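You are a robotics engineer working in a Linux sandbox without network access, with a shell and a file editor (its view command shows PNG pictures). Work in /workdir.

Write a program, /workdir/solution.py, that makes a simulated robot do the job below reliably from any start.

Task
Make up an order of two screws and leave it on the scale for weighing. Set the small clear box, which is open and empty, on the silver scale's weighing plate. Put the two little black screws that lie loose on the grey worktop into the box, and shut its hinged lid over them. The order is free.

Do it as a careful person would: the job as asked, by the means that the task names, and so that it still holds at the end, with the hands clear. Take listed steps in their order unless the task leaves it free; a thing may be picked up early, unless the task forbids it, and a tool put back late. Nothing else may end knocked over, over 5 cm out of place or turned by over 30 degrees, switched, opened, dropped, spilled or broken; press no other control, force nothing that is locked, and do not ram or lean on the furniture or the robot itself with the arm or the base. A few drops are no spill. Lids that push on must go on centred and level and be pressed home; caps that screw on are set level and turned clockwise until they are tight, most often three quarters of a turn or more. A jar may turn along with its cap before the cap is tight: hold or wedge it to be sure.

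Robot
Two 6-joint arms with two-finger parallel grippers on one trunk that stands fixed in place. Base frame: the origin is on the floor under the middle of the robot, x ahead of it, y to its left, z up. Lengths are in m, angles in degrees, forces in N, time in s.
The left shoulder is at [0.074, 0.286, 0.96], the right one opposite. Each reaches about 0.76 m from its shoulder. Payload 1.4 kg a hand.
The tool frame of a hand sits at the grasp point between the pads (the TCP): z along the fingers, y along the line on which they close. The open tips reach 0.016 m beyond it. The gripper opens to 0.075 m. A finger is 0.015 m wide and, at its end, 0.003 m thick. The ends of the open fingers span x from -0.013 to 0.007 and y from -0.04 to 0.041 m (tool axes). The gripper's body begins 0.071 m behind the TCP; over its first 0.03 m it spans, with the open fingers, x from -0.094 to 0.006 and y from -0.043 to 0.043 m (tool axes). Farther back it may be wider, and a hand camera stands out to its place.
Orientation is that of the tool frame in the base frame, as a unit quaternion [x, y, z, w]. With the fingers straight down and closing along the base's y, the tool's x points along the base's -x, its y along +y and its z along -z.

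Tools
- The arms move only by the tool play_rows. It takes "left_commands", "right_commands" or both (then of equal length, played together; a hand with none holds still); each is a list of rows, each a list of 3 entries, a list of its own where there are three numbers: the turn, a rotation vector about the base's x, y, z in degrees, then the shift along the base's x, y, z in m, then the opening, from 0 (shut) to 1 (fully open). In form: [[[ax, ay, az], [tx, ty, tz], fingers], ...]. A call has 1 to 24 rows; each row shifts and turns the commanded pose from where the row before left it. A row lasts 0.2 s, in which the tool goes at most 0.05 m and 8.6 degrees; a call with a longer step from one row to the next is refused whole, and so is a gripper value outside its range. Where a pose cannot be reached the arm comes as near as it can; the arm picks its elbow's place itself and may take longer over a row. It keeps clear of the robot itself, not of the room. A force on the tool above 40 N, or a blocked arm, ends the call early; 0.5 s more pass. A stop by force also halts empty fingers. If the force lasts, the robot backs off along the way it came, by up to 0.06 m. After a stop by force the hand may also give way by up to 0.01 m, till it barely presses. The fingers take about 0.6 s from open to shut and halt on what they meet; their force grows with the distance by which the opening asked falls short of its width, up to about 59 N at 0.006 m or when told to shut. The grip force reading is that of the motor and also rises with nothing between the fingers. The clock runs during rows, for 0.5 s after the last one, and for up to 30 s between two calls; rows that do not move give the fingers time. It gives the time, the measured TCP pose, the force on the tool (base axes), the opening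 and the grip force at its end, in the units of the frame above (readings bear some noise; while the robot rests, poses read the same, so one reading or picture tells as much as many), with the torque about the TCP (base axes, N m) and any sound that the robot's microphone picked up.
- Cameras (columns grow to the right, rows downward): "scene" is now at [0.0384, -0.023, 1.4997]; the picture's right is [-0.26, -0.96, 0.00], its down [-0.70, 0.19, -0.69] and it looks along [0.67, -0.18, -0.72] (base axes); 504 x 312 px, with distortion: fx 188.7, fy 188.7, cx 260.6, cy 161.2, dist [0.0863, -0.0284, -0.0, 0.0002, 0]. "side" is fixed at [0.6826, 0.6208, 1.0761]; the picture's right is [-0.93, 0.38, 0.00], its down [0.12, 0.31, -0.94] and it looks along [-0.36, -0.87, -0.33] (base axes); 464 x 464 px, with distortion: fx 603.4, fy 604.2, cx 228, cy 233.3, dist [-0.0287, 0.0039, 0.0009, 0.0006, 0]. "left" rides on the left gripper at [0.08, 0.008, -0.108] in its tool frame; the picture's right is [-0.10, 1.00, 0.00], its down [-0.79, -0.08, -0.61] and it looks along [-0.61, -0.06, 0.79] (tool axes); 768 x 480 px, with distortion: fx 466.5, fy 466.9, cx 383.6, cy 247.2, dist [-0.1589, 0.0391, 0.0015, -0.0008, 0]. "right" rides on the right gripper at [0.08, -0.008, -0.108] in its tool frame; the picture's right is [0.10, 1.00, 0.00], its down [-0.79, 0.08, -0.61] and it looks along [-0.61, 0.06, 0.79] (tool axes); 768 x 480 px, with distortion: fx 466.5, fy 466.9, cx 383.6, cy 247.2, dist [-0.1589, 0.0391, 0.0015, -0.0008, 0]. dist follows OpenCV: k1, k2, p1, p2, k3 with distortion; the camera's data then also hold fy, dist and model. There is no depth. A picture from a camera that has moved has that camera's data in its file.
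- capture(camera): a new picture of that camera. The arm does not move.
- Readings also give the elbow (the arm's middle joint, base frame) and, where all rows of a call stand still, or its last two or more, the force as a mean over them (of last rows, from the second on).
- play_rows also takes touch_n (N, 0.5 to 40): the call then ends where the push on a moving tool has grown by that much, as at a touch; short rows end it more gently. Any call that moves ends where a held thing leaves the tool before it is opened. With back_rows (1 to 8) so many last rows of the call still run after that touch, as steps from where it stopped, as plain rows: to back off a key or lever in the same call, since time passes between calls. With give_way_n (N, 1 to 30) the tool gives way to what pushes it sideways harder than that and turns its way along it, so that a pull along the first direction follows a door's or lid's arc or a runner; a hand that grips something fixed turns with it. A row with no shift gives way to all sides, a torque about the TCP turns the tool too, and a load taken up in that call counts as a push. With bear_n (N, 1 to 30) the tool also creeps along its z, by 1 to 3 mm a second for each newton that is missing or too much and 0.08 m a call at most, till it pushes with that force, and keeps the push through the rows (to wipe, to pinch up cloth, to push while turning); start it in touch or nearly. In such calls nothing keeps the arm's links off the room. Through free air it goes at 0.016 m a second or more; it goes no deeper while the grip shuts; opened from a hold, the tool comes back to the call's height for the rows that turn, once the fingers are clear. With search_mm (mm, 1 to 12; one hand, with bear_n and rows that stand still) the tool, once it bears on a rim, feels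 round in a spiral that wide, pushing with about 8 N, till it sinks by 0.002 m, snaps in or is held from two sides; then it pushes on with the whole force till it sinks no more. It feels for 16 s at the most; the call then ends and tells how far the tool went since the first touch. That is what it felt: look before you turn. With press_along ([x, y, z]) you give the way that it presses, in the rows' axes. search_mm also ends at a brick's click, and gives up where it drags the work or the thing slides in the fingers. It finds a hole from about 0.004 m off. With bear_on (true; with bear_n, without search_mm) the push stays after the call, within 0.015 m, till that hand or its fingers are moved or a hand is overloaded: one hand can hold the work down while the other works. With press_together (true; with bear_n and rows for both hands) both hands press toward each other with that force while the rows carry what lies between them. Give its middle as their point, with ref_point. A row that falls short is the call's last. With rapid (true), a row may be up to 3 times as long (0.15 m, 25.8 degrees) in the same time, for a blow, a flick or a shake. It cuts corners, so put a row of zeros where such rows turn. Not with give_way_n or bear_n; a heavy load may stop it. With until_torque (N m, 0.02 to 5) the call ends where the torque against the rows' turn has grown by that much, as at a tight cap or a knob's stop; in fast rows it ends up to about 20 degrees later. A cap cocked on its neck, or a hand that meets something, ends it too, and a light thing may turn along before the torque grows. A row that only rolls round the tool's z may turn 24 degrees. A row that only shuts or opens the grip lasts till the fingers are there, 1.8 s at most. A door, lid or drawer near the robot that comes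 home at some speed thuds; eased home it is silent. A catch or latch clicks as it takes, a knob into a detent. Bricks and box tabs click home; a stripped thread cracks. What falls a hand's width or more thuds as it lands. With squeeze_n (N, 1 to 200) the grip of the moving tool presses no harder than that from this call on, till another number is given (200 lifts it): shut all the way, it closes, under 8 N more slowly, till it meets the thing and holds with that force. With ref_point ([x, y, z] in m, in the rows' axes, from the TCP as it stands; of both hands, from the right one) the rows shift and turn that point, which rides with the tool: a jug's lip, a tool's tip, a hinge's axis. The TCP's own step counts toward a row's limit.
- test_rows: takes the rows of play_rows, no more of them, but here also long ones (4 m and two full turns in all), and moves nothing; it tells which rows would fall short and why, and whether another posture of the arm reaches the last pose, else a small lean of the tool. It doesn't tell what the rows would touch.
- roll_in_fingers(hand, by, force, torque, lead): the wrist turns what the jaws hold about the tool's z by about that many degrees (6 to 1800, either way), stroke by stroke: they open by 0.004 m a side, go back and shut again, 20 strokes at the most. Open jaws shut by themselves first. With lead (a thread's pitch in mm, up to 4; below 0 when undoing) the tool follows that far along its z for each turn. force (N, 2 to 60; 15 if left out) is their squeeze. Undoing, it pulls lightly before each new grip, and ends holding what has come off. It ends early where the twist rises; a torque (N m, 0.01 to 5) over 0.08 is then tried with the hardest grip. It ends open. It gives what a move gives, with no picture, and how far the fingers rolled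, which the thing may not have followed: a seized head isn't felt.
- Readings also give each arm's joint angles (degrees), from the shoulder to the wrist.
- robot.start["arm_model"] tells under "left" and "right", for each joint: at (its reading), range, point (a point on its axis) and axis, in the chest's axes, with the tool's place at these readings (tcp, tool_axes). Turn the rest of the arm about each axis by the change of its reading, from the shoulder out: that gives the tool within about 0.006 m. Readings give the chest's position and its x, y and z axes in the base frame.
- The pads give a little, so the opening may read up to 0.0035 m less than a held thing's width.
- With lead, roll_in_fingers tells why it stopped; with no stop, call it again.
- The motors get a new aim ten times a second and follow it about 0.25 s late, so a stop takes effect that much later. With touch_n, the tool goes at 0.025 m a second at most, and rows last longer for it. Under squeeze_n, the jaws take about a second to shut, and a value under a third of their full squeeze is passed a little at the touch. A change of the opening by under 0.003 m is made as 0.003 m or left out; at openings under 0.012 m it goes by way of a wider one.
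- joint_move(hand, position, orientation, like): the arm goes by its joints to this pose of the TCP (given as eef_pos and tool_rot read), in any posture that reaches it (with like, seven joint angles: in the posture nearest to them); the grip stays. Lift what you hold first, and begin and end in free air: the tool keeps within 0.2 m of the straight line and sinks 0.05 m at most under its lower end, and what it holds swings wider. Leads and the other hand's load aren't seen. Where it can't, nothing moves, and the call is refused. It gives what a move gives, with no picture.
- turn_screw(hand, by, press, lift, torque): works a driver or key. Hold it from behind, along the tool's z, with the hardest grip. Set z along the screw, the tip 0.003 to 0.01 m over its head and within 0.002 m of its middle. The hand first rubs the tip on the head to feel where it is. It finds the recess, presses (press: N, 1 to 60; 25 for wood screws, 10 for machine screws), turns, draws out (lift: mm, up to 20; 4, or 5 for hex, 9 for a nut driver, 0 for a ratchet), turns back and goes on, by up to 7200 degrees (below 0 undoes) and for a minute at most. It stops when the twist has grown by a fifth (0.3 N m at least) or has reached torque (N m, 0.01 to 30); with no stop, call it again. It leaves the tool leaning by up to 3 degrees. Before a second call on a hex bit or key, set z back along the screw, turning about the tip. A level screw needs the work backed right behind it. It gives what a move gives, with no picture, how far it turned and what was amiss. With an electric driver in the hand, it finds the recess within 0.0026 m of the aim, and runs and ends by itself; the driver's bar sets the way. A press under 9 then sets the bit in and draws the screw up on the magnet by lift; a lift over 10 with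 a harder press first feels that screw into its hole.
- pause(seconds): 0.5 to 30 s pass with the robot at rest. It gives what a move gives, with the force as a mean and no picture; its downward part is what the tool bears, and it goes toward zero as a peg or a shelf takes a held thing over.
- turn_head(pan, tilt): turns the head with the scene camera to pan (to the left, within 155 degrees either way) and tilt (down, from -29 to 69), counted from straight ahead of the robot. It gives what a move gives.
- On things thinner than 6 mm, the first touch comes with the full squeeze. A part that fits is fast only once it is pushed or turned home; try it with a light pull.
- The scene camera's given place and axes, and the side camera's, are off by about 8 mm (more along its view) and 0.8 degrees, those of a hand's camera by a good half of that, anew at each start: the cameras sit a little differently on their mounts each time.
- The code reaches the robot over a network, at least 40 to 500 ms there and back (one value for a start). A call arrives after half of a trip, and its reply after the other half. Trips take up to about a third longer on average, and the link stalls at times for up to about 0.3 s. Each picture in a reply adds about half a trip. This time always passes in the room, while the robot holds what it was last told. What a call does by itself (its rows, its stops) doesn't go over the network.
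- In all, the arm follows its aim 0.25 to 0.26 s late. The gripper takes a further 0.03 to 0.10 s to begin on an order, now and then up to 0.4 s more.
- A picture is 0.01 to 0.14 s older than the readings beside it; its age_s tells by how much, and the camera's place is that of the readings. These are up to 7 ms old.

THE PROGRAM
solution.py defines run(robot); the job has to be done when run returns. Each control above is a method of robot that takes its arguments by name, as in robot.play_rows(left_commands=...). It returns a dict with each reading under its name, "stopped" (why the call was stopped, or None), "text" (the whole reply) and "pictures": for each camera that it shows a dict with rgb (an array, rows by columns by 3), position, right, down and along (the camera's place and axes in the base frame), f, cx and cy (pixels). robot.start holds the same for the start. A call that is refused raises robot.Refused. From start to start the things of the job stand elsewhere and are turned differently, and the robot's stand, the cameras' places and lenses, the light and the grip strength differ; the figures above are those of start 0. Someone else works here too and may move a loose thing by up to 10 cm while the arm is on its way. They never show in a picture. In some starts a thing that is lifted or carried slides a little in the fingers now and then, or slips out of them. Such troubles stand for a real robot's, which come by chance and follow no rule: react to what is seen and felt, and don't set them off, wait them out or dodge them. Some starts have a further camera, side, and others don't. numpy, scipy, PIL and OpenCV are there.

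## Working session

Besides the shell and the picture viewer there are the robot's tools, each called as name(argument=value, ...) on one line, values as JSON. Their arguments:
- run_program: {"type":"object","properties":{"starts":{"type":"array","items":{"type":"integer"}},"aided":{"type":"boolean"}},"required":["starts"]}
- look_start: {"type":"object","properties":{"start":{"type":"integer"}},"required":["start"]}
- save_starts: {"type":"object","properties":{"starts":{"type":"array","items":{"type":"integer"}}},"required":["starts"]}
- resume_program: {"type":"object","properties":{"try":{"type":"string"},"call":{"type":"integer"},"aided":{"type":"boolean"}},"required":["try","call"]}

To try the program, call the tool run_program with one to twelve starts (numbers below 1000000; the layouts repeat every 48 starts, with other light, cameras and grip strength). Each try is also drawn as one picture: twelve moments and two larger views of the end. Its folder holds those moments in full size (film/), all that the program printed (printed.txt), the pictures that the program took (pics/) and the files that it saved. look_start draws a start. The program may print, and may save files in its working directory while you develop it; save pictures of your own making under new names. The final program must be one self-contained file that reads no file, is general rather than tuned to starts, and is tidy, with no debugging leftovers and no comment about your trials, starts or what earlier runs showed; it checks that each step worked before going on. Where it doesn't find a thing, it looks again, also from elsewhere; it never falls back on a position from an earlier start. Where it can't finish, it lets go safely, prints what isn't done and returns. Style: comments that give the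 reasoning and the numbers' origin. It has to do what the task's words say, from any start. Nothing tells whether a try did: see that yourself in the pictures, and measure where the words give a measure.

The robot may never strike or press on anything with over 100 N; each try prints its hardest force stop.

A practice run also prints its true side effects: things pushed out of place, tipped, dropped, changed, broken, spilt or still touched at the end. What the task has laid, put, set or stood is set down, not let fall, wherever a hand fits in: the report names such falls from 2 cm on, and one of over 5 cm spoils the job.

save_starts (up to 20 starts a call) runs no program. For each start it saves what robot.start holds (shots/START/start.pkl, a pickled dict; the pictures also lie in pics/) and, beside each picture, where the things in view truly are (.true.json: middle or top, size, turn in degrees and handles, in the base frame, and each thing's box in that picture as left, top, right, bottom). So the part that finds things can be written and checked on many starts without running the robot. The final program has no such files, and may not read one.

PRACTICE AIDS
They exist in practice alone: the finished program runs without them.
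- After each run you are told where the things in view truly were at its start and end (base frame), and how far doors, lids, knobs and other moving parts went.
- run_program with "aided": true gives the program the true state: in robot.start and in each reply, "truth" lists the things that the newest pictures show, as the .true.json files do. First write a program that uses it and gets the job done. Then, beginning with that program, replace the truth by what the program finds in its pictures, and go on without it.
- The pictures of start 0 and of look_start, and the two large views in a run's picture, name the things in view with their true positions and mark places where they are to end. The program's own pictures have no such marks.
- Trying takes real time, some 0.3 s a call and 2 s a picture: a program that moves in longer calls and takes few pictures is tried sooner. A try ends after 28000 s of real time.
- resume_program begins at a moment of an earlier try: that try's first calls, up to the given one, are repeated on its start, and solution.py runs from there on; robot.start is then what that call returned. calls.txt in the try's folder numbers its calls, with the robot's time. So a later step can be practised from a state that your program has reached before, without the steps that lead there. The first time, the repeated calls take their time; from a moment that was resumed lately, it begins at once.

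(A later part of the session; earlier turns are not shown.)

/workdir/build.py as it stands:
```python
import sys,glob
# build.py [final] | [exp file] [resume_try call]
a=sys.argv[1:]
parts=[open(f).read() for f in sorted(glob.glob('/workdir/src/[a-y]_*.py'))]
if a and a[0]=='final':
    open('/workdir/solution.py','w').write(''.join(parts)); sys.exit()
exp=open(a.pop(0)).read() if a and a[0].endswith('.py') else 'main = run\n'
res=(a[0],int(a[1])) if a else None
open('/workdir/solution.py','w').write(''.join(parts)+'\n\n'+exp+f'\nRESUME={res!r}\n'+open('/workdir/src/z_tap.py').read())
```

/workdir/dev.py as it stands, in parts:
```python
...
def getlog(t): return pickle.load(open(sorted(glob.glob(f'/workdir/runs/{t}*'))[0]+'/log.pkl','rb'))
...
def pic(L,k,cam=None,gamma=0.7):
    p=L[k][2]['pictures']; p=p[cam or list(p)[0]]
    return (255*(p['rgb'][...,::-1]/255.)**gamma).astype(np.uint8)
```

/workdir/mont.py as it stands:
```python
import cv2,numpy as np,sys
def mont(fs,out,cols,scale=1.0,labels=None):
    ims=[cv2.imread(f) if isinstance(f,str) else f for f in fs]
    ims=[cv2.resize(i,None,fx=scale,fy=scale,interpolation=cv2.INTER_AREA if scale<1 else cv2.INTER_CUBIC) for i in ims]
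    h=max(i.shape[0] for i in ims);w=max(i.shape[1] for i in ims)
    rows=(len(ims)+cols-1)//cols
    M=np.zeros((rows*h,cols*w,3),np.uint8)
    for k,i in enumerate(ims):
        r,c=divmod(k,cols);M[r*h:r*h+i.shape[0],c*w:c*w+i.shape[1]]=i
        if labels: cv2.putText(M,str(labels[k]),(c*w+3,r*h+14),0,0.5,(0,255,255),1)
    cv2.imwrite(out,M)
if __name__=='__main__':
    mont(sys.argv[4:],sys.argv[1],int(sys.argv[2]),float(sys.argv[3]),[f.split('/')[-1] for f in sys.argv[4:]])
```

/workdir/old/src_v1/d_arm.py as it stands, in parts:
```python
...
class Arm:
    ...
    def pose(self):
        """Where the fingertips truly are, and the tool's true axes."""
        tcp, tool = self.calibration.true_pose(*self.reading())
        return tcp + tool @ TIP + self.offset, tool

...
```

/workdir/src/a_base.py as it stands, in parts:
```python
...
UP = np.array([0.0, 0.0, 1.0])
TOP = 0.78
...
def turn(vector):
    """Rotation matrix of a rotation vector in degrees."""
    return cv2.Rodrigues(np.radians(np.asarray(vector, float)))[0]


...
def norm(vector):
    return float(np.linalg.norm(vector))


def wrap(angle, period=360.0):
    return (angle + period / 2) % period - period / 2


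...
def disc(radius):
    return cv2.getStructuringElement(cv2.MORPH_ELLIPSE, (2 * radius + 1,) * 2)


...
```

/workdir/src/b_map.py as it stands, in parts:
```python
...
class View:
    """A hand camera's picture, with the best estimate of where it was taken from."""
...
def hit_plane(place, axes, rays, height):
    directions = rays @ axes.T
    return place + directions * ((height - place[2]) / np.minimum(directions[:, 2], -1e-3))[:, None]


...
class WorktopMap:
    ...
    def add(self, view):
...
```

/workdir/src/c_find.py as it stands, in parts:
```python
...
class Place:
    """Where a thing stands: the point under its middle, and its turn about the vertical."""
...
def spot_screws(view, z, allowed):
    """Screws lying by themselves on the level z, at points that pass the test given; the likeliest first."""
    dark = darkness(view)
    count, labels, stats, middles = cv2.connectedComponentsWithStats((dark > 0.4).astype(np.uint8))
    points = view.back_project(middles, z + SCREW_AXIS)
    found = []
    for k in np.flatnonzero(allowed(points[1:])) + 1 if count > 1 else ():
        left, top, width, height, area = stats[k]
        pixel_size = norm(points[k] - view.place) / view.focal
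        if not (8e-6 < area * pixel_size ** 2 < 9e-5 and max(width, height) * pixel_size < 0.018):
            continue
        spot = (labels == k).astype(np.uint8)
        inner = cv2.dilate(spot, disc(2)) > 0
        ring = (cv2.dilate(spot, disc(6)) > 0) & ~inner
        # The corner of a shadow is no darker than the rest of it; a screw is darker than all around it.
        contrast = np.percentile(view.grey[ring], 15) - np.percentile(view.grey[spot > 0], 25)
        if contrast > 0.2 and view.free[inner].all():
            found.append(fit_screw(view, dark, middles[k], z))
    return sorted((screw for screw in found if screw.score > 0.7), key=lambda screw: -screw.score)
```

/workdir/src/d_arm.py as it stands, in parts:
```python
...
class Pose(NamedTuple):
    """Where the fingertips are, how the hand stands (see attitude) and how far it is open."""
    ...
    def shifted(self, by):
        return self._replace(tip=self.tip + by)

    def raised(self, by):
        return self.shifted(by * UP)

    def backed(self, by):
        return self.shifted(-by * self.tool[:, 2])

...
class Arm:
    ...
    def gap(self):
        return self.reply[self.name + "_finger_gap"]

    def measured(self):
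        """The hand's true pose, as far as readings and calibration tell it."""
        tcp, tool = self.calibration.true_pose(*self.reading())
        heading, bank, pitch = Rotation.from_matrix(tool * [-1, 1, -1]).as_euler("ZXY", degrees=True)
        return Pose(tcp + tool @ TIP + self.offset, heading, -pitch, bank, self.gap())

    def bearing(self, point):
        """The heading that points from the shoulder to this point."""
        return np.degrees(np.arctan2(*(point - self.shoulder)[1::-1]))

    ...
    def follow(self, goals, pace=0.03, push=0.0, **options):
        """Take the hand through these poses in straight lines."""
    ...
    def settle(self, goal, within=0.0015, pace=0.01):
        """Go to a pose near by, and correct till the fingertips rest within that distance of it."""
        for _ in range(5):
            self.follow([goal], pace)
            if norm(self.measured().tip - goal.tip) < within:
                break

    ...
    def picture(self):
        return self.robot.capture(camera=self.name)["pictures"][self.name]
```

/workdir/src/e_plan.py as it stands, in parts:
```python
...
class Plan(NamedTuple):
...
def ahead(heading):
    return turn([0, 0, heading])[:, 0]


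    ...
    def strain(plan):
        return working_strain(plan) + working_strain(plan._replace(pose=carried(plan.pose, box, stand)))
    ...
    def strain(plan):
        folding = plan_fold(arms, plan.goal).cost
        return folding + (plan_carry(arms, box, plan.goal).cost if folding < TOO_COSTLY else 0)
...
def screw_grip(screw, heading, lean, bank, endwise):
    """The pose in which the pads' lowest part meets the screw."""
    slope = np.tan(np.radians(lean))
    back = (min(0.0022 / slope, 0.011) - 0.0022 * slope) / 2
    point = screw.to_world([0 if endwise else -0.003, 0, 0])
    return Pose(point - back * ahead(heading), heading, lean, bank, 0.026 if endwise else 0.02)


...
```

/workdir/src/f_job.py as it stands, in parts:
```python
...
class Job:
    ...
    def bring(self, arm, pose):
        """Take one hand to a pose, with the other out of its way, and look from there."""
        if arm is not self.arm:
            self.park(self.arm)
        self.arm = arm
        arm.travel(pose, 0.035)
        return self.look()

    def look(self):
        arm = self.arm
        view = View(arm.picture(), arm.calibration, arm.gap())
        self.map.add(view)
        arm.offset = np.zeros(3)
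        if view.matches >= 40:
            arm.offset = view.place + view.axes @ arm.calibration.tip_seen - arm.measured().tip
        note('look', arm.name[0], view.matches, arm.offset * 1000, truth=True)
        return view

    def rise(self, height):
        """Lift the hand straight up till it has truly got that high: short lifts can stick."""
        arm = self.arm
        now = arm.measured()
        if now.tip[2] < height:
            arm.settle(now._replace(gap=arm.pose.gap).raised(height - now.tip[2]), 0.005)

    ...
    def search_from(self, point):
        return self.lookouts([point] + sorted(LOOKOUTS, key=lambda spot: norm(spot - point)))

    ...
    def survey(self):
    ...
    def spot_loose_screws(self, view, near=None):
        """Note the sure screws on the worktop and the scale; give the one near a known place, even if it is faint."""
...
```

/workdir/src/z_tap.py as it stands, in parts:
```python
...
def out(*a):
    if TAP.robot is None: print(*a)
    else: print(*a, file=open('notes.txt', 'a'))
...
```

View /workdir/v/a.png

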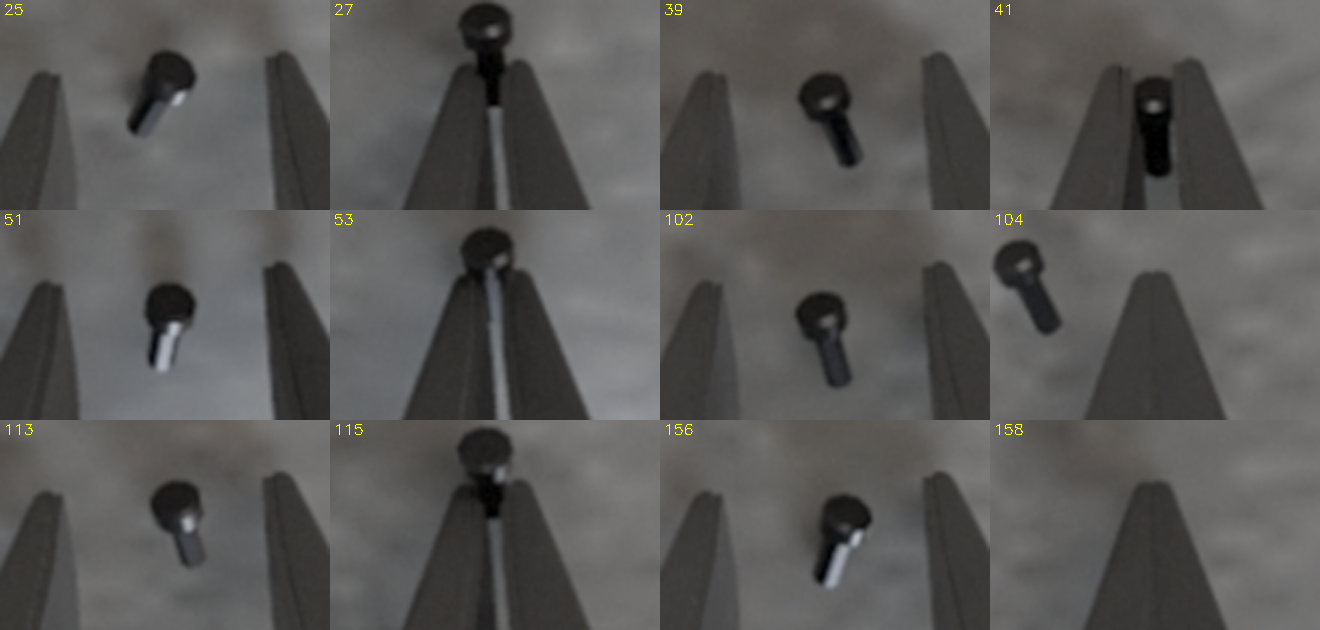

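```bash
cd /workdir && cat src/b_map.py
```

```text
GRID = 0.001
GRID_X, GRID_Y = np.meshgrid(np.arange(0.24, 0.82, GRID), np.arange(-0.38, 0.40, GRID))
GRID_POINTS = np.dstack([GRID_X, GRID_Y, np.full_like(GRID_X, TOP)]).astype(np.float32)


class View:
    """A hand camera's picture, with the best estimate of where it was taken from."""

    def __init__(self, picture, calibration, gap, loaded=False):
        self.rgb, self.calibration, self.gap, self.loaded = picture["rgb"], calibration, gap, loaded
        self.focal = picture["f"]
        self.matrix = np.array([[picture["f"], 0, picture["cx"]],
                                [0, picture.get("fy", picture["f"]), picture["cy"]], [0, 0, 1.0]])
        self.distortion = np.array(picture.get("dist", [0] * 5), float)
        place, axes = camera_pose(picture)
        tool = axes @ calibration.given_axes.T
        self.joints = calibration.kinematics.inverse(place - tool @ calibration.given_place, tool)
        self.moments = calibration.kinematics.weight_moments(self.joints)
        self.place, self.axes = self.predicted(calibration.errors)
        self.grey = np.log(self.rgb.astype(np.float32).mean(2) + 8)
        self.mask_hand(8)
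        self.matches = 0

    def predicted(self, errors):
        """The camera's pose by the arm's calibration alone."""
        tcp, tool = self.calibration.kinematics.forward(self.joints + self.calibration.slack(self.moments, errors))
        place, axes = self.calibration.mount(errors)
        return tcp + tool @ place, tool @ axes

    def pixels(self, seen):
        """Pixels of points given in the camera's axes."""
        depth = np.maximum(seen[..., 2], 1e-4)
        x, y = np.clip(seen[..., 0] / depth, -1.4, 1.4), np.clip(seen[..., 1] / depth, -1.4, 1.4)
        k1, k2, p1, p2, k3 = self.distortion.tolist()
        (fx, _, cx), (_, fy, cy), _ = self.matrix.tolist()
        r = x * x + y * y
        gain = 1 + r * (k1 + r * (k2 + r * k3))
        return np.stack([fx * (x * gain + 2 * p1 * x * y + p2 * (r + 2 * x * x)) + cx,
                         fy * (y * gain + p1 * (r + 2 * y * y) + 2 * p2 * x * y) + cy], -1)

    def project(self, points):
        return self.pixels((points - self.place.astype(points.dtype)) @ self.axes.astype(points.dtype))

    def back_project(self, pixels, height):
        flat = cv2.undistortPointsIter(np.asarray(pixels, float).reshape(-1, 1, 2), self.matrix, self.distortion,
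                                       None, None, (cv2.TERM_CRITERIA_COUNT, 20, 0))[:, 0]
        return hit_plane(self.place, self.axes, np.c_[flat, np.ones(len(flat))], height)

    def mask_hand(self, margin):
        """Mark the pixels that the fingers and the gripper's body leave free."""
        place, axes = self.calibration.mount()
        tip = [(x, y, z) for x, y, z in FINGER[1:7]]
        root = [(0.006, 0, -0.008), (0.006, 0.0067, -0.008), (0.008, 0.027, -0.048), (0.008, 0.027, -0.066),
                (0.008, 0, -0.066), (-0.0157, 0, 0.005), (-0.08, 0, -0.06), (-0.08, 0.027, -0.06)]
        parts = [(np.array(part) + [0, self.gap / 2, 0]) * [1, side, 1] for part in (tip, root) for side in (-1, 1)]
        parts.append(np.array([(x, y, z) for x in (0.008, -0.05) for y in (-0.065, 0.065) for z in (-0.056, -0.09)]))
        free = np.ones(self.grey.shape, np.uint8)
        for part in parts:
            cv2.fillConvexPoly(free, cv2.convexHull(self.pixels((part - place) @ axes).astype(np.int32)), 0)
        self.free = cv2.erode(free, disc(margin))

    def flatten(self):
        """Lay the picture flat on the worktop and keep only its speckle."""
        pixels = self.project(GRID_POINTS)
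        distance = np.linalg.norm(GRID_POINTS - self.place.astype(np.float32), axis=2)
        pixel_size = distance / np.float32(self.focal)
        self.seen = cv2.remap(self.free, pixels, None, cv2.INTER_NEAREST) > 0
        self.seen &= pixel_size * distance / (self.place[2] - TOP) < 3 * GRID
        near = np.clip(2 - pixel_size / (0.3 * GRID), 0, 1)
        fine, coarse = (cv2.remap(blur(self.grey, s), pixels, None, cv2.INTER_LINEAR) for s in (0.7, 2.0))
        weight = self.seen.astype(np.float32)
        flat = (fine + (coarse - fine) * near) * weight
        band = (blur(flat, 0.7) / (blur(weight, 0.7) + 1e-6) - blur(flat, 2.5) / (blur(weight, 2.5) + 1e-6)) * weight
        self.speckle = band / (np.sqrt(blur(band * band, 4)) + np.float32(0.005))
        energy = np.sqrt(blur(band * band, 4))
        self.worktop = self.seen & (energy > 0.008) & (energy < 0.05)
        self.flattened_from = self.place.copy(), self.axes.copy()

    def rays_of(self, cells):
        points = np.c_[GRID_X[0, 0] + cells[:, 0] * GRID, GRID_Y[0, 0] + cells[:, 1] * GRID, np.full(len(cells), TOP)]
        seen = (points - self.flattened_from[0]) @ self.flattened_from[1]
        return seen / seen[:, 2:]


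def hit_plane(place, axes, rays, height):
    directions = rays @ axes.T
    return place + directions * ((height - place[2]) / np.minimum(directions[:, 2], -1e-3))[:, None]


def sample(image, pixels, order=1):
    return map_coordinates(image, [pixels[..., 1], pixels[..., 0]], order=order)


def climb(score, start, steps):
    """The nearest maximum of a score, and its value."""
    start, steps = np.asarray(start, float), np.asarray(steps, float)
    simplex = np.r_[np.zeros((1, len(start))), np.eye(len(start))]
    best = minimize(lambda x: -score(start + x * steps), simplex[0], method="Nelder-Mead",
                    options=dict(initial_simplex=simplex, xatol=0.05, fatol=1e-3))
    return start + best.x * steps, -best.fun


def measure_fingertips(views):
    """Fit the fingers' outline to one hand's pictures: that gives the camera's true seat."""
    calibration = views[0].calibration
    share = np.linspace(0.12, 0.88, 5)[:, None, None]
    points = (FINGER[:-1] + share * np.diff(FINGER, axis=0)).reshape(-1, 3)
    along = np.tile(np.diff(FINGER, axis=0), (len(share), 1)) * 0.01
    edges = []
    for view in views:
        smooth = blur(view.grey, 1.0)
        slopes = cv2.Sobel(smooth, -1, 1, 0) / 8, cv2.Sobel(smooth, -1, 0, 1) / 8
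        for side in (-1, 1):
            outline = (points + [0, view.gap / 2, 0]) * [1, side, 1]
            seen = (outline - calibration.given_place) @ calibration.given_axes
            step = view.pixels(seen + (along * [side, 1, side]) @ calibration.given_axes) - view.pixels(seen)
            outward = np.c_[-step[:, 1], step[:, 0]] / np.linalg.norm(step, axis=1)[:, None]
            edges.append((view, seen, outward, slopes))

    def score(shift, order=1):
        total = 0
        for view, seen, outward, slopes in edges:
            pixels = view.pixels(seen + shift[..., None, :])
            rise = sample(slopes[0], pixels, order) * outward[:, 0] + sample(slopes[1], pixels, order) * outward[:, 1]
            total = total + np.tanh(np.maximum(rise, -0.5 * rise) / 0.06).mean(-1)
        return total / len(edges)

    across = np.arange(-16, 16.1, 0.7)
    shifts = np.stack(np.meshgrid(across, across, np.arange(-15, 15.1, 3)), -1).reshape(-1, 3) * 1e-3
    shift, quality = climb(score, shifts[np.argmax(score(shifts, 0))], [3e-4, 3e-4, 1e-3])
    calibration.tip_seen = (TIP - calibration.given_place) @ calibration.given_axes + shift
    return quality


def match_speckle(a, b, reach):
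    """Rays of both views to the same worktop spots, searched within reach cells."""
    half, pitch = 12, 14
    inside = cv2.erode(a.seen.astype(np.uint8), np.ones((2 * half + 1,) * 2, np.uint8), borderValue=0) > 0
    pad = reach + half
    other = cv2.copyMakeBorder(b.speckle, pad, pad, pad, pad, cv2.BORDER_CONSTANT)
    pairs = []
    for i, j in np.argwhere((inside & b.seen)[::pitch, ::pitch]) * pitch:
        patch = a.speckle[i - half:i + half + 1, j - half:j + half + 1]
        likeness = cv2.matchTemplate(other[i:i + 2 * pad + 1, j:j + 2 * pad + 1], patch, cv2.TM_CCOEFF_NORMED)
        _, peak, _, (u, v) = cv2.minMaxLoc(likeness)
        if peak < 0.45 or min(u, v) < 1 or max(u, v) > 2 * reach - 1:
            continue
        row, column = likeness[v, u - 1:u + 2].copy(), likeness[v - 1:v + 2, u].copy()
        likeness[max(v - 3, 0):v + 4, max(u - 3, 0):u + 4] = 0
        if likeness.max() < 0.8 * peak:
            du, dv = ((s[2] - s[0]) / (2 * (2 * s[1] - s[0] - s[2]) + 1e-6) for s in (row, column))
            pairs.append([j, i, j + u - reach + du, i + v - reach + dv])
    if len(pairs) < 8:
        return None
    pairs = np.array(pairs)
    _, agree = cv2.findHomography(pairs[:, :2], pairs[:, 2:], cv2.RANSAC, 1.0)
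    pairs = pairs[agree[:, 0] > 0]
    return (a.rays_of(pairs[:, :2]), b.rays_of(pairs[:, 2:])) if len(pairs) >= 8 else None


class WorktopMap:
    """Ties all pictures together by the worktop's speckle, and calibrates both arms with them."""

    def __init__(self, calibrations):
        self.calibrations, self.views, self.links = calibrations, [], []

    def begin(self, views):
        self.views = list(views)
        for reach in (45, 8):
            for view in views:
                view.flatten()
            self.links = []
            for k, view in enumerate(views):
                self.link(view, views[:k], reach, len(views))
            self.adjust(views)
        for view in views:
            view.flatten()

    def add(self, view):
        known = [v for v in self.views if v.matches >= 60 and norm(v.place - view.place) > 0.05]
        self.views.append(view)
        for reach in (20, 6):
            self.links = [link for link in self.links if link[0] is not view]
            view.flatten()
            self.link(view, known, reach, 3)
            self.adjust([view])
        view.flatten()

    def link(self, view, others, reach, most):
        view.matches = 0
        for other in sorted(others, key=lambda v: -np.count_nonzero(v.seen & view.seen))[:most]:
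            rays = match_speckle(view, other, reach)
            if rays:
                self.links.append((view, other, *rays))
                view.matches += len(rays[0])
                other.matches += len(rays[0])

    def adjust(self, views):
        """Gauss-Newton over these views' poses and both arms' calibration."""
        size = len(Calibration.SPREAD)
        slots = {c: np.arange(size) + size * k for k, c in enumerate(self.calibrations)}
        slots.update({v: np.arange(6) + size * len(self.calibrations) + 6 * k for k, v in enumerate(views)})
        count = size * len(self.calibrations) + 6 * len(views)
        unit = np.array([0.001] * 3 + [0.2] * 3)

        def nudged(view, step):
            step = step * unit
            return view.place + step[:3], turn(step[3:]) @ view.axes

        def accumulate(residual, owners, sizes, softness):
            """Add one group of residuals, with numeric derivatives and outliers weighed down."""
            zero = np.zeros(sum(sizes))
            value = residual(*np.split(zero, sizes[:1]))
            active = np.concatenate([np.full(n, o in slots) for o, n in zip(owners, sizes)])
            index = np.concatenate([slots[o] for o in owners if o in slots])
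            slope = np.array([residual(*np.split(step * 0.01, sizes[:1])) - value
                              for step in np.eye(len(zero))[active]]) / 0.01
            weight = 1 / np.sqrt(1 + (value / softness) ** 2)
            normal[np.ix_(index, index)] += (slope * weight) @ slope.T
            gradient[index] += (slope * weight) @ value

        for _ in range(12):
            normal, gradient = np.zeros((count, count)), np.zeros(count)
            for calibration in self.calibrations:
                normal[slots[calibration], slots[calibration]] += 1
                gradient[slots[calibration]] += calibration.errors / calibration.SPREAD
            for view in self.views:
                def off_model(errors, step):
                    place, axes = nudged(view, step)
                    expected = view.predicted(view.calibration.errors + errors * Calibration.SPREAD)
                    off = np.r_[(place - expected[0]) / 0.0005, turn_of(axes @ expected[1].T) / 0.2]
                    return off / (5 if view.loaded else 1)
                if view.matches or view in slots:
                    accumulate(off_model, (view.calibration, view), (size, 6), 3.0)
            for a, b, rays_a, rays_b in self.links:
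                def mismatch(step_a, step_b):
                    pose_a, pose_b = nudged(a, step_a), nudged(b, step_b)
                    in_b = (hit_plane(*pose_a, rays_a, TOP) - pose_b[0]) @ pose_b[1]
                    in_a = (hit_plane(*pose_b, rays_b, TOP) - pose_a[0]) @ pose_a[1]
                    return np.r_[in_b / in_b[:, 2:] - rays_b, in_a / in_a[:, 2:] - rays_a][:, :2].ravel() * a.focal / 1.5
                if a in slots or b in slots:
                    accumulate(mismatch, (a, b), (6, 6), 0.7)
            change = -np.linalg.solve(normal, gradient)
            for calibration in self.calibrations:
                calibration.errors += change[slots[calibration]] * calibration.SPREAD
            for view in views:
                view.place, view.axes = nudged(view, change[slots[view]])
            if np.abs(change).max() < 0.05:
                break
```

```bash
cd /workdir && cat > /tmp/a.py <<'E'
exec(open('/workdir/dev.py').read())
ims=[];labs=[]
for t,k in (('024_start3',17),('023_start43',17),('023_start31',27),('023_start31',127),('024_start43',56),('023_start43',259)):
    L=getlog(t); assert L[k][0]=='capture',(t,k,L[k][0])
    im=pic(L,k); ims.append(im[0:300,200:560]); labs.append(f'{t} {k}')
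mont(ims,'/workdir/v/a.png',3,1.2,labs)
E
python3 /tmp/a.py; grep -E "scr|#1[5-8] " runs/024_start3/notes.txt | head -5 | cut -c1-250;  grep -E "scr|#1[5-8] " runs/023_start43/notes.txt | head -5 | cut -c1-250
```

```text
#15 spot_box (0.4115,0.0964,88.1; 0.27) (0.4241,0.0346,-179.9; 0.26) 
#15 [434, 460, 576, 590, 321, 815] scale (0.5074,0.1062,-0.4; 0.63) cab (0.6889,-0.0060,-0.5; 137.00) box None scr (0.5562,0.2566,75.0; 0.95) (0.4746,-0.1318,-115.0; 0.96) 
#17 look l 99 [-0.8  0.9  0.3] 
#15 spot_box (0.4791,-0.1949,-99.0; 0.76) (0.4791,-0.1949,-99.0; 0.76) 
#15 [709, 368, 891, 821, 412, 943] scale (0.5068,0.0239,2.1; 0.68) cab (0.6459,0.0169,1.5; 194.00) box (0.4791,-0.1949,-99.0; 0.76) scr (0.5458,0.1456,-125.0; 0.96) 
#17 look l 218 [ 1.2  0.1 -0.1] 
```

View /workdir/v/a.png

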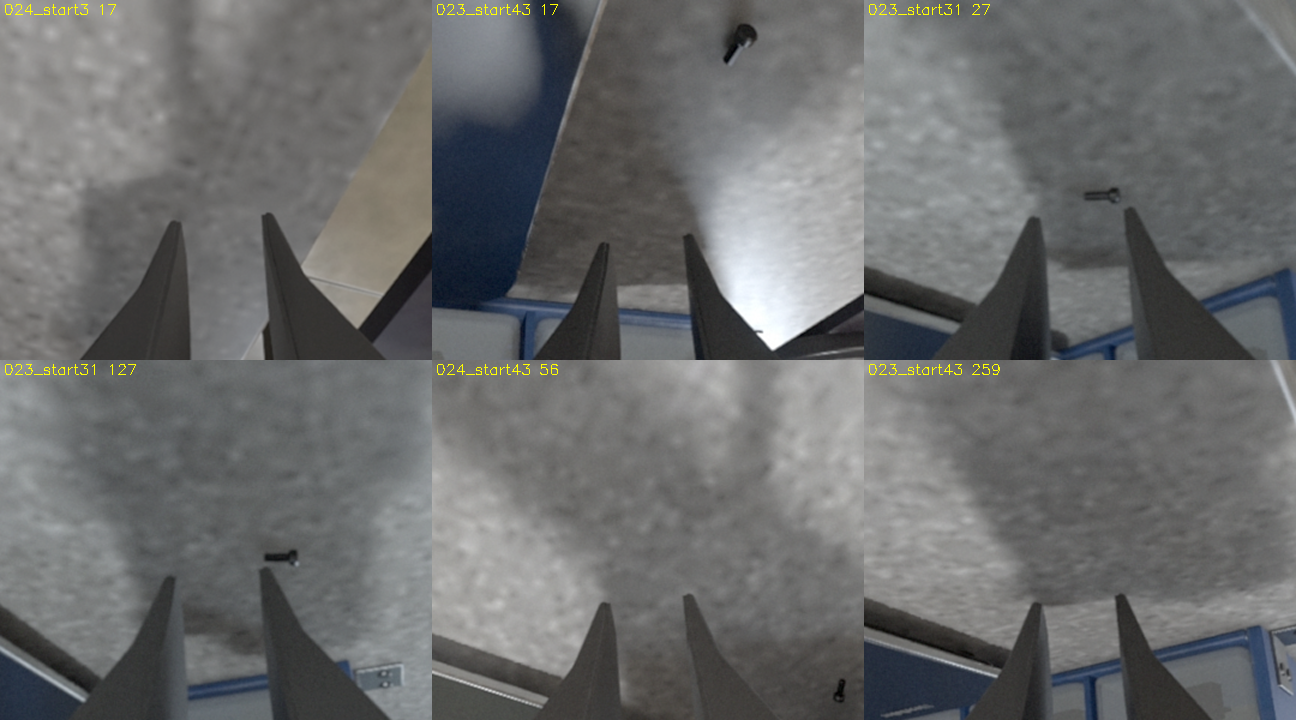

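```bash
cd /workdir && python3 - <<'E'
import re
p='src/c_find.py'; s=open(p).read()
s=s.replace("""        inner = cv2.dilate(spot, disc(2)) > 0
        ring = (cv2.dilate(spot, disc(6)) > 0) & ~inner
""","""        ring = (cv2.dilate(spot, disc(6)) > cv2.dilate(spot, disc(2))) & (view.free > 0)
""").replace("""        if not (8e-6 < area * pixel_size ** 2 < 9e-5 and max(width, height) * pixel_size < 0.018):
            continue
""","""        if not (8e-6 < area * pixel_size ** 2 < 9e-5 and max(width, height) * pixel_size < 0.018):
            continue
        if view.free[labels == k].mean() < 0.7:
            continue
""").replace("if contrast > 0.2 and view.free[inner].all():","if contrast > 0.2:")
open(p,'w').write(s)
p='src/f_job.py'; s=open(p).read()
s=s.replace('''    def look(self):
        arm = self.arm
        view = View(arm.picture(), arm.calibration, arm.gap())
        self.map.add(view)
        arm.offset = np.zeros(3)
        if view.matches >= 40:
''','''    def look(self, touching=None):
        arm = self.arm
        view = View(arm.picture(), arm.calibration, arm.gap(), loaded=touching is not None)
        self.map.add(view)
        arm.offset = np.zeros(3)
        if touching:
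            arm.offset = hit_plane(view.place, view.axes, arm.calibration.tip_seen[None], touching)[0] - arm.measured().tip
        elif view.matches >= 40:
''')
open(p,'w').write(s)
E
cat > exp/p4.py <<'E'
def main(robot):
    rng = np.random.default_rng(int(abs(robot.start['left_eef_pos'][0]) * 1e4) + 2)
    j = Job(robot); j.survey(); room = j.room
    screw = max(j.loose, key=lambda s: s.point[1] + (s.score > 0.9)); arm = j.arms[1]
    home = np.array([room.scale.point[0] - 0.02, room.scale.point[1] + 0.15, TOP])
    force = lambda: arm.reply['left_finger_force']
    def ask(g, **kw):
        st = ''
        try: arm.grip(g, **kw)
        except Setback: st = 'S'
        return f"[{g*1000:.1f}>{arm.gap()*1000:.1f}/{force():.0f}{st}]"
    for trial in range(24):
        try:
            for k in range(200):
                heading, lean = arm.bearing(screw.point) + rng.uniform(-50, 50), rng.choice([4, 10, 20, 30])
                if trial and k < 100 and abs(wrap(screw.yaw - heading, 180)) > 30: continue
                if arm.strain(Pose(screw.point + 0.01 * UP, heading, lean, gap=0.02), Pose(screw.point, heading, lean, gap=0.02).backed(0.035)) < 1.5: break
            else: return
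            v = j.bring(arm, Pose(screw.point, heading, lean, gap=0.03).backed(0.035))
            seen = j.spot_loose_screws(v, screw)
            if seen is None:
                j.loose = []; out('T lost', len(robot.log))
                for v in j.search_from(screw.point):
                    j.spot_loose_screws(v); c = [s for s in j.loose if s.point[1] > room.scale.point[1]]
                    if c: screw = c[0]; break
                else: return
                continue
            screw = seen; rel = wrap(screw.yaw - heading); endwise = abs(wrap(rel, 180)) > 50
            grip = screw_grip(screw, heading, lean, 0, endwise); log = ''
            for attempt in range(4):
                arm.settle(grip.raised(0.004 if attempt else 0.009)); zs = []
                for push in ((0.002, 0.005, 0.008) if attempt == 0 and trial < 6 else (0.005,)):
                    arm.follow([grip.raised(-push)], 0.004, push=True); zs.append((arm.measured().tip[2] - TOP) * 1000)
                if zs[-1] > 6: out('T blocked'); return
                v = j.look(TOP); seen = j.spot_loose_screws(v, screw)
                if seen is None: log += ' unseen'; break
                screw = seen; grip = screw_grip(screw, heading, lean, 0, endwise)
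                err = (arm.measured().tip - grip.tip) @ turn([0, 0, heading]) * 1000
                depth = (norm(arm.measured().tip - v.place) - norm(arm.calibration.tip_seen)) * 1000
                log += f" z{'/'.join(f'{z:.1f}' for z in zs)} d{depth:.1f} e{err[0]:.1f},{err[1]:.1f};" if attempt == 0 else f" {err[0]:.1f},{err[1]:.1f};"
                if abs(err[0]) < 1 and abs(err[1]) < 3: break
            log += ask(0.0)
            k = len(robot.log)
            ok = False; st = 0
            if arm.gap() > 0.001:
                up = grip._replace(gap=arm.pose.gap)
                try:
                    arm.follow([up.raised(0.012)], 0.01)
                    new = up._replace(tip=home, heading=arm.bearing(home) + rng.uniform(-35, 35))
                    arm.follow([new.raised(0.014)], 0.02); ok = arm.gap() > 0.001
                    if ok: 
                        arm.follow([new], 0.006, push=True); screw = Place(*(home + 0.004 * ahead(new.heading))[:2], TOP, rel + new.heading if not endwise else new.heading + 90)
                except Setback: st += 2
            out(f'T #{k} rel {rel:.0f} l{lean}{log} ok{int(ok)}')
            arm.grip(0.02); j.rise(TOP + 0.02)
        except Setback as e:
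            out('T setback', e); j.rise(TOP + 0.03)
E
python3 build.py exp/p4.py
```

```text
(no output)
```

run_program(starts=[43,31])

```text
start 43: the program ran to its end; ended at 270 s after 206 calls; force stops 0; side effects: dish screw on the floor; picture: runs/025_start43/film.png
truly, at the start (base frame, m): clear screw box middle [0.47, -0.206, 0.785], turned -101.0 degrees; kitchen scale pan top [0.522, 0.01, 0.798], turned -90.0 degrees; motor screw middle [0.522, -0.225, 0.783], turned 120.0 degrees; screw box top [0.47, -0.206, 0.784], turned -101.0 degrees; motor screw middle [0.547, 0.132, 0.783], turned -127.0 degrees; screw box lid middle [0.502, -0.212, 0.8], turned to 150.0 degrees (shut 0.0, open 150.0); kitchen scale tare button middle [0.418, -0.045, 0.799], slid to -0.0 (shut 0.0, open 0.002); kitchen scale middle [0.504, 0.01, 0.789], turned -90.0 degrees; top drawer middle [0.511, 0.01, 0.668], slid to 0.0 (shut 0.0, open 0.365); motor screw middle [0.688, 0.155, 0.892], turned -70.0 degrees; top second parts cabinet drawer middle [0.715, 0.058, 1.015], slid to 0.0 (shut 0.0, open 0.125); top third parts cabinet drawer middle [0.715, -0.039, 1.015], slid to 0.0 (shut 0.0, open 0.125); middle second parts cabinet drawer middle [0.715, 0.058, 0.917], slid to 0.0 (shut 0.0, open 0.125); middle third parts cabinet drawer middle [0.715, -0.039, 0.917], slid to 0.0 (shut 0.0, open 0.125)
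truly, at the end (base frame, m): clear screw box middle [0.47, -0.206, 0.785], turned -101.0 degrees; kitchen scale pan top [0.522, 0.01, 0.798], turned -90.0 degrees; motor screw middle [0.522, -0.225, 0.783], turned 120.0 degrees; screw box top [0.47, -0.206, 0.784], turned -101.0 degrees; motor screw middle [0.381, 0.168, 0.003], turned 114.0 degrees; screw box lid middle [0.502, -0.212, 0.8], turned to 150.0 degrees (shut 0.0, open 150.0); kitchen scale tare button middle [0.418, -0.045, 0.799], slid to -0.0 (shut 0.0, open 0.002); kitchen scale middle [0.504, 0.01, 0.789], turned -90.0 degrees; middle right parts cabinet drawer middle [0.715, -0.136, 0.917], slid to 0.0 (shut 0.0, open 0.125); bench brush middle [0.25, 0.59, 0.764], turned -80.0 degrees; steel parts dish middle [0.545, 0.45, 0.767], turned -90.0 degrees; cell tester middle [0.4, 0.57, 0.765], turned -99.0 degrees; top right parts cabinet drawer middle [0.715, -0.136, 1.015], slid to 0.0 (shut 0.0, open 0.125); bottom right parts cabinet drawer middle [0.715, -0.136, 0.82], slid to 0.0 (shut 0.0, open 0.125); top drawer middle [0.511, 0.01, 0.668], slid to 0.0 (shut 0.0, open 0.365); middle third parts cabinet drawer middle [0.715, -0.039, 0.917], slid to 0.0 (shut 0.0, open 0.125)
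truly, parts that move: screw box lid turns from 0 (shut) to 150 (open) degrees: 150 at the start, 150 to 150 on the way, 150 at the end; kitchen scale tare button slides from 0 (shut) to 2 (open) mm: -0 at the start, -0 to -0 on the way, -0 at the end; top drawer slides from 0 (shut) to 365 (open) mm: 0 at the start, 0 to 0 on the way, 0 at the end; top second parts cabinet drawer slides from 0 (shut) to 125 (open) mm: 0 at the start, 0 to 0 on the way, 0 at the end; top third parts cabinet drawer slides from 0 (shut) to 125 (open) mm: 0 at the start, 0 to 0 on the way, 0 at the end; middle second parts cabinet drawer slides from 0 (shut) to 125 (open) mm: 0 at the start, 0 to 0 on the way, 0 at the end; middle third parts cabinet drawer slides from 0 (shut) to 125 (open) mm: 0 at the start, 0 to 0 on the way, 0 at the end; top right parts cabinet drawer slides from 0 (shut) to 125 (open) mm: 0 at the start, 0 to 0 on the way, 0 at the end

start 31: the program ran to its end; ended at 190 s after 123 calls; force stops 0; side effects: dish screw on the floor; picture: runs/025_start31/film.png
truly, at the start (base frame, m): clear screw box middle [0.566, -0.096, 0.785], turned 178.0 degrees; kitchen scale pan top [0.594, 0.06, 0.798], turned -90.0 degrees; motor screw middle [0.619, -0.123, 0.783], turned -99.0 degrees; screw box top [0.566, -0.096, 0.784], turned 178.0 degrees; motor screw middle [0.587, 0.247, 0.783], turned -101.0 degrees; screw box lid middle [0.565, -0.128, 0.8], turned to 150.0 degrees (shut 0.0, open 150.0); kitchen scale tare button middle [0.49, 0.005, 0.799], slid to -0.0 (shut 0.0, open 0.002); kitchen scale middle [0.576, 0.06, 0.789], turned -90.0 degrees; top drawer middle [0.561, 0.06, 0.668], slid to 0.0 (shut 0.0, open 0.365)
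truly, at the end (base frame, m): clear screw box middle [0.566, -0.096, 0.785], turned 178.0 degrees; kitchen scale pan top [0.594, 0.06, 0.798], turned -90.0 degrees; screw box top [0.566, -0.096, 0.784], turned 178.0 degrees; motor screw middle [0.323, 0.101, 0.005], turned 150.0 degrees; screw box lid middle [0.565, -0.128, 0.8], turned to 150.0 degrees (shut 0.0, open 150.0); kitchen scale tare button middle [0.49, 0.005, 0.799], slid to -0.0 (shut 0.0, open 0.002); kitchen scale middle [0.576, 0.06, 0.789], turned -90.0 degrees; bench brush middle [0.3, 0.64, 0.764], turned -80.0 degrees; middle right parts cabinet drawer middle [0.765, -0.086, 0.917], slid to 0.0 (shut 0.0, open 0.125); cell tester middle [0.45, 0.62, 0.765], turned -99.0 degrees; top right parts cabinet drawer middle [0.765, -0.086, 1.015], slid to 0.0 (shut 0.0, open 0.125); bottom right parts cabinet drawer middle [0.765, -0.086, 0.82], slid to 0.0 (shut 0.0, open 0.125); steel parts dish middle [0.595, 0.5, 0.767], turned -90.0 degrees; top drawer middle [0.561, 0.06, 0.668], slid to 0.0 (shut 0.0, open 0.365)
truly, parts that move: screw box lid turns from 0 (shut) to 150 (open) degrees: 150 at the start, 150 to 150 on the way, 150 at the end; kitchen scale tare button slides from 0 (shut) to 2 (open) mm: -0 at the start, -0 to -0 on the way, -0 at the end; top drawer slides from 0 (shut) to 365 (open) mm: 0 at the start, 0 to 0 on the way, 0 at the end; top right parts cabinet drawer slides from 0 (shut) to 125 (open) mm: 0 at the start, 0 to 0 on the way, 0 at the end; middle right parts cabinet drawer slides from 0 (shut) to 125 (open) mm: 0 at the start, 0 to 0 on the way, 0 at the end; bottom right parts cabinet drawer slides from 0 (shut) to 125 (open) mm: 0 at the start, 0 to 0 on the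 way, 0 at the end; middle third parts cabinet drawer slides from 0 (shut) to 125 (open) mm: 0 at the start, 0 to 0 on the way, 0 at the end; top third parts cabinet drawer slides from 0 (shut) to 125 (open) mm: 0 at the start, 0 to 0 on the way, 0 at the end
```

```bash
cd /workdir && for d in runs/025*; do echo $d; grep -E '^T|thud' $d/notes.txt | cut -c3-150; done
```

```text
runs/025_start31
lost 18
#28 rel -16 l10 z1.0/0.8/0.6 d1.2 e0.9,0.4;[0.0>4.0/52] ok1
#56 rel 10 l10 z0.1/-0.4/-0.7 d1.2 e3.8,-1.0; -2.2,0.6; -1.3,-1.1; -0.1,-0.8;[0.0>4.0/52] ok1
#81 rel -180 l30 z-0.6/-0.9/-1.1 d2.0 e2.1,-1.6; 2.2,-1.2; 1.2,-1.0; 0.7,-0.6;[0.0>4.0/52] ok1
4 !!  heard: thud
#95 rel -7 l10 z0.7/0.6/0.3 d1.3 e0.1,-0.3;[0.0>0.0/40] ok0
5 !!  heard: thud, thud
lost 99
runs/025_start43
#42 rel -99 l30 z1.1/0.7/0.5 d3.8 e1.8,-0.6; -2.7,-1.6; -1.6,-0.4; 1.4,-1.2;[0.0>10.0/56] ok1
#61 rel -8 l20 z0.9/0.9/0.8 d3.0 e1.6,1.5; 1.0,0.2;[0.0>4.1/57] ok0
#79 rel -85 l30 z-0.0/-0.3/-0.7 d3.8 e3.6,-0.2; 0.8,-1.5;[0.0>9.9/56] ok1
#93 rel -54 l20 z1.5/1.0/0.7 d3.0 e-1.0,0.8;[0.0>4.1/56] ok1
#114 rel -72 l10 z1.6/1.4/1.3 d2.5 e2.4,1.1; 1.0,1.0;[0.0>10.2/56] ok1
#141 rel -148 l20 z1.2/1.4/0.6 d3.3 e3.5,-2.9; 1.9,-0.8; 1.0,-1.4;[0.0>4.1/56] ok1
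#152 rel 139 l10 unseen[0.0>4.1/56] ok1
77 !!  heard: thud
#178 rel -129 l10 z0.1 d2.7 e1.9,0.0; 1.7,0.1; 2.0,0.9; 3.6,1.8;[0.0>0.0/44] ok0
78 !!  heard: thud
lost 182
```

```bash
cd /workdir && python3 - <<'E'
s=open('exp/p4.py').read()
s=s.replace("rng.choice([4, 10, 20, 30])","rng.choice([5, 5, 12, 20, 30, 40])").replace("if trial and k < 100 and abs(wrap(screw.yaw - heading, 180)) > 30: continue","if k < 150 and abs(wrap(screw.yaw + 90 - heading, 180)) > 22: continue")
s=s.replace("for trial in range(24)","for trial in range(30)").replace("endwise = abs(wrap(rel, 180)) > 50","endwise = True\n            if abs(wrap(rel + 90, 180)) > 26: continue")
a=s.index("            for attempt in range(4):"); b=s.index("            k = len(robot.log)")
s=s[:a]+'''            slide = np.zeros(3); tol = np.clip(min(0.0018 / np.tan(np.radians(lean)), 0.011) / 2 - 0.0005, 0.001, 0.0025)
            for attempt in range(4):
                aim = grip.shifted(-slide)
                arm.settle(aim.raised(0.004 if attempt else 0.009), 0.0012)
                arm.follow([aim.raised(-0.002)], 0.004, push=True)
                if arm.measured().tip[2] - TOP > 0.006: out('T blocked'); return
                slide = 0.6 * (arm.measured().tip - aim.tip) * [1, 1, 0]
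                v = j.look(TOP); seen = j.spot_loose_screws(v, screw)
                if seen is None: log += ' unseen'; break
                screw = seen; grip = screw_grip(screw, heading, lean, 0, endwise)
                err = (arm.measured().tip - grip.tip) @ turn([0, 0, heading]) * 1000
                log += f" {err[0]:.1f},{err[1]:.1f};"
                if abs(err[0]) < tol * 1000 and abs(err[1]) < 2.5: break
            log += ask(0.0075, squeeze_n=4)
'''+s[b:]
s=s.replace("if arm.gap() > 0.001:","if arm.gap() > 0.009:").replace("ok = arm.gap() > 0.001","ok = arm.gap() > 0.009; log += f' {arm.gap()*1000:.1f}/{force():.0f}'").replace("rel + new.heading if not endwise else new.heading + 90","new.heading + 90").replace("out(f'T #{k} rel {rel:.0f}","out(f'T #{k} rel {wrap(rel + 90, 180):.0f}")
s=s.replace("arm.grip(0.02); j.rise(TOP + 0.02)","arm.grip(0.016); j.rise(TOP + 0.02)")
open('exp/p5.py','w').write(s)
E
python3 build.py exp/p5.py
```

```text
(no output)
```

run_program(starts=[43,3])

```text
start 43: the program ran to its end; ended at 543 s after 435 calls; force stops 0; side effects: none; picture: runs/026_start43/film.png
truly, at the start (base frame, m): clear screw box middle [0.47, -0.206, 0.785], turned -101.0 degrees; kitchen scale pan top [0.522, 0.01, 0.798], turned -90.0 degrees; motor screw middle [0.522, -0.225, 0.783], turned 120.0 degrees; screw box top [0.47, -0.206, 0.784], turned -101.0 degrees; motor screw middle [0.547, 0.132, 0.783], turned -127.0 degrees; screw box lid middle [0.502, -0.212, 0.8], turned to 150.0 degrees (shut 0.0, open 150.0); kitchen scale tare button middle [0.418, -0.045, 0.799], slid to -0.0 (shut 0.0, open 0.002); kitchen scale middle [0.504, 0.01, 0.789], turned -90.0 degrees; top drawer middle [0.511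, 0.01, 0.668], slid to 0.0 (shut 0.0, open 0.365); motor screw middle [0.688, 0.155, 0.892], turned -70.0 degrees; top second parts cabinet drawer middle [0.715, 0.058, 1.015], slid to 0.0 (shut 0.0, open 0.125); top third parts cabinet drawer middle [0.715, -0.039, 1.015], slid to 0.0 (shut 0.0, open 0.125); middle second parts cabinet drawer middle [0.715, 0.058, 0.917], slid to 0.0 (shut 0.0, open 0.125); middle third parts cabinet drawer middle [0.715, -0.039, 0.917], slid to 0.0 (shut 0.0, open 0.125)
truly, at the end (base frame, m): clear screw box middle [0.47, -0.206, 0.785], turned -101.0 degrees; kitchen scale pan top [0.522, 0.01, 0.798], turned -90.0 degrees; motor screw middle [0.522, -0.225, 0.783], turned 120.0 degrees; screw box top [0.47, -0.206, 0.784], turned -101.0 degrees; motor screw middle [0.537, 0.158, 0.782], turned -140.0 degrees; screw box lid middle [0.502, -0.212, 0.8], turned to 150.0 degrees (shut 0.0, open 150.0); kitchen scale middle [0.504, 0.01, 0.789], turned -90.0 degrees; motor screw middle [0.688, 0.155, 0.892], turned -70.0 degrees; middle left parts cabinet drawer middle [0.715, 0.155, 0.917], slid to 0.0 (shut 0.0, open 0.125); kitchen scale tare button middle [0.418, -0.045, 0.799], slid to -0.0 (shut 0.0, open 0.002); small servo middle [0.697, 0.153, 0.806], turned -80.0 degrees; top left parts cabinet drawer middle [0.715, 0.155, 1.015], slid to 0.0 (shut 0.0, open 0.125); bottom left parts cabinet drawer middle [0.715, 0.155, 0.82], slid to 0.0 (shut 0.0, open 0.125); middle second parts cabinet drawer middle [0.715, 0.058, 0.917], slid to 0.0 (shut 0.0, open 0.125); small servo middle [0.697, 0.056, 0.806], turned -80.0 degrees; top second parts cabinet drawer middle [0.715, 0.058, 1.015], slid to 0.0 (shut 0.0, open 0.125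)
truly, parts that move: screw box lid turns from 0 (shut) to 150 (open) degrees: 150 at the start, 150 to 150 on the way, 150 at the end; kitchen scale tare button slides from 0 (shut) to 2 (open) mm: -0 at the start, -0 to -0 on the way, -0 at the end; top drawer slides from 0 (shut) to 365 (open) mm: 0 at the start, 0 to 0 on the way, 0 at the end; top second parts cabinet drawer slides from 0 (shut) to 125 (open) mm: 0 at the start, 0 to 0 on the way, 0 at the end; top third parts cabinet drawer slides from 0 (shut) to 125 (open) mm: 0 at the start, 0 to 0 on the way, 0 at the end; middle second parts cabinet drawer slides from 0 (shut) to 125 (open) mm: 0 at the start, 0 to 0 on the way, 0 at the end; middle third parts cabinet drawer slides from 0 (shut) to 125 (open) mm: 0 at the start, 0 to 0 on the way, 0 at the end; top right parts cabinet drawer slides from 0 (shut) to 125 (open) mm: 0 at the start, 0 to 0 on the way, 0 at the end

start 3: the program ran to its end; ended at 451 s after 380 calls; force stops 0; side effects: none; picture: runs/026_start3/film.png
truly, at the start (base frame, m): clear screw box middle [0.6, -0.083, 0.785], turned 78.0 degrees; kitchen scale pan top [0.528, 0.113, 0.798], turned -90.0 degrees; motor screw middle [0.48, -0.125, 0.783], turned -117.0 degrees; screw box top [0.6, -0.083, 0.784], turned 78.0 degrees; motor screw middle [0.558, 0.264, 0.783], turned 77.0 degrees; screw box lid middle [0.568, -0.077, 0.8], turned to 150.0 degrees (shut 0.0, open 150.0); kitchen scale tare button middle [0.424, 0.058, 0.799], slid to -0.0 (shut 0.0, open 0.002); kitchen scale middle [0.51, 0.113, 0.789], turned -90.0 degrees; top drawer middle [0.561, 0.06, 0.668], slid to 0.0 (shut 0.0, open 0.365); top second parts cabinet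 drawer middle [0.765, 0.108, 1.015], slid to 0.0 (shut 0.0, open 0.125)
truly, at the end (base frame, m): clear screw box middle [0.6, -0.083, 0.785], turned 78.0 degrees; kitchen scale pan top [0.528, 0.113, 0.798], turned -90.0 degrees; motor screw middle [0.48, -0.125, 0.783], turned -117.0 degrees; screw box top [0.6, -0.083, 0.784], turned 78.0 degrees; motor screw middle [0.491, 0.266, 0.782], turned 96.0 degrees; screw box lid middle [0.568, -0.077, 0.8], turned to 150.0 degrees (shut 0.0, open 150.0); kitchen scale middle [0.51, 0.113, 0.789], turned -90.0 degrees; kitchen scale tare button middle [0.424, 0.058, 0.799], slid to -0.0 (shut 0.0, open 0.002); top drawer middle [0.561, 0.06, 0.668], slid to 0.0 (shut 0.0, open 0.365); steel parts dish middle [0.595, 0.5, 0.767], turned -90.0 degrees; small servo middle [0.747, 0.203, 0.806], turned -80.0 degrees; bottom left parts cabinet drawer middle [0.765, 0.205, 0.82], slid to 0.0 (shut 0.0, open 0.125); middle left parts cabinet drawer middle [0.765, 0.205, 0.917], slid to 0.0 (shut 0.0, open 0.125); small servo middle [0.747, 0.106, 0.806], turned -80.0 degrees; bottom second parts cabinet drawer middle [0.765, 0.108, 0.82], slid to 0.0 (shut 0.0, open 0.125); test button middle [0.463, 0.593, 0.771], slid to -0.0 (shut 0.0, open 0.003)
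truly, parts that move: screw box lid turns from 0 (shut) to 150 (open) degrees: 150 at the start, 150 to 150 on the way, 150 at the end; kitchen scale tare button slides from 0 (shut) to 2 (open) mm: -0 at the start, -0 to -0 on the way, -0 at the end; top drawer slides from 0 (shut) to 365 (open) mm: 0 at the start, 0 to 0 on the way, 0 at the end; top second parts cabinet drawer slides from 0 (shut) to 125 (open) mm: 0 at the start, 0 to 0 on the way, 0 at the end; sprung minus contact slides from 0 (shut) to 5 (open) mm: -0 at the start, -0 to -0 on the way, -0 at the end; test button slides from 0 (shut) to 3 (open) mm: -0 at the start, -0 to -0 on the way, -0 at the end; top right parts cabinet drawer slides from 0 (shut) to 125 (open) mm: 0 at the start, 0 to 0 on the way, 0 at the end; middle right parts cabinet drawer slides from 0 (shut) to 125 (open) mm: 0 at the start, 0 to 0 on the way, 0 at the end
```

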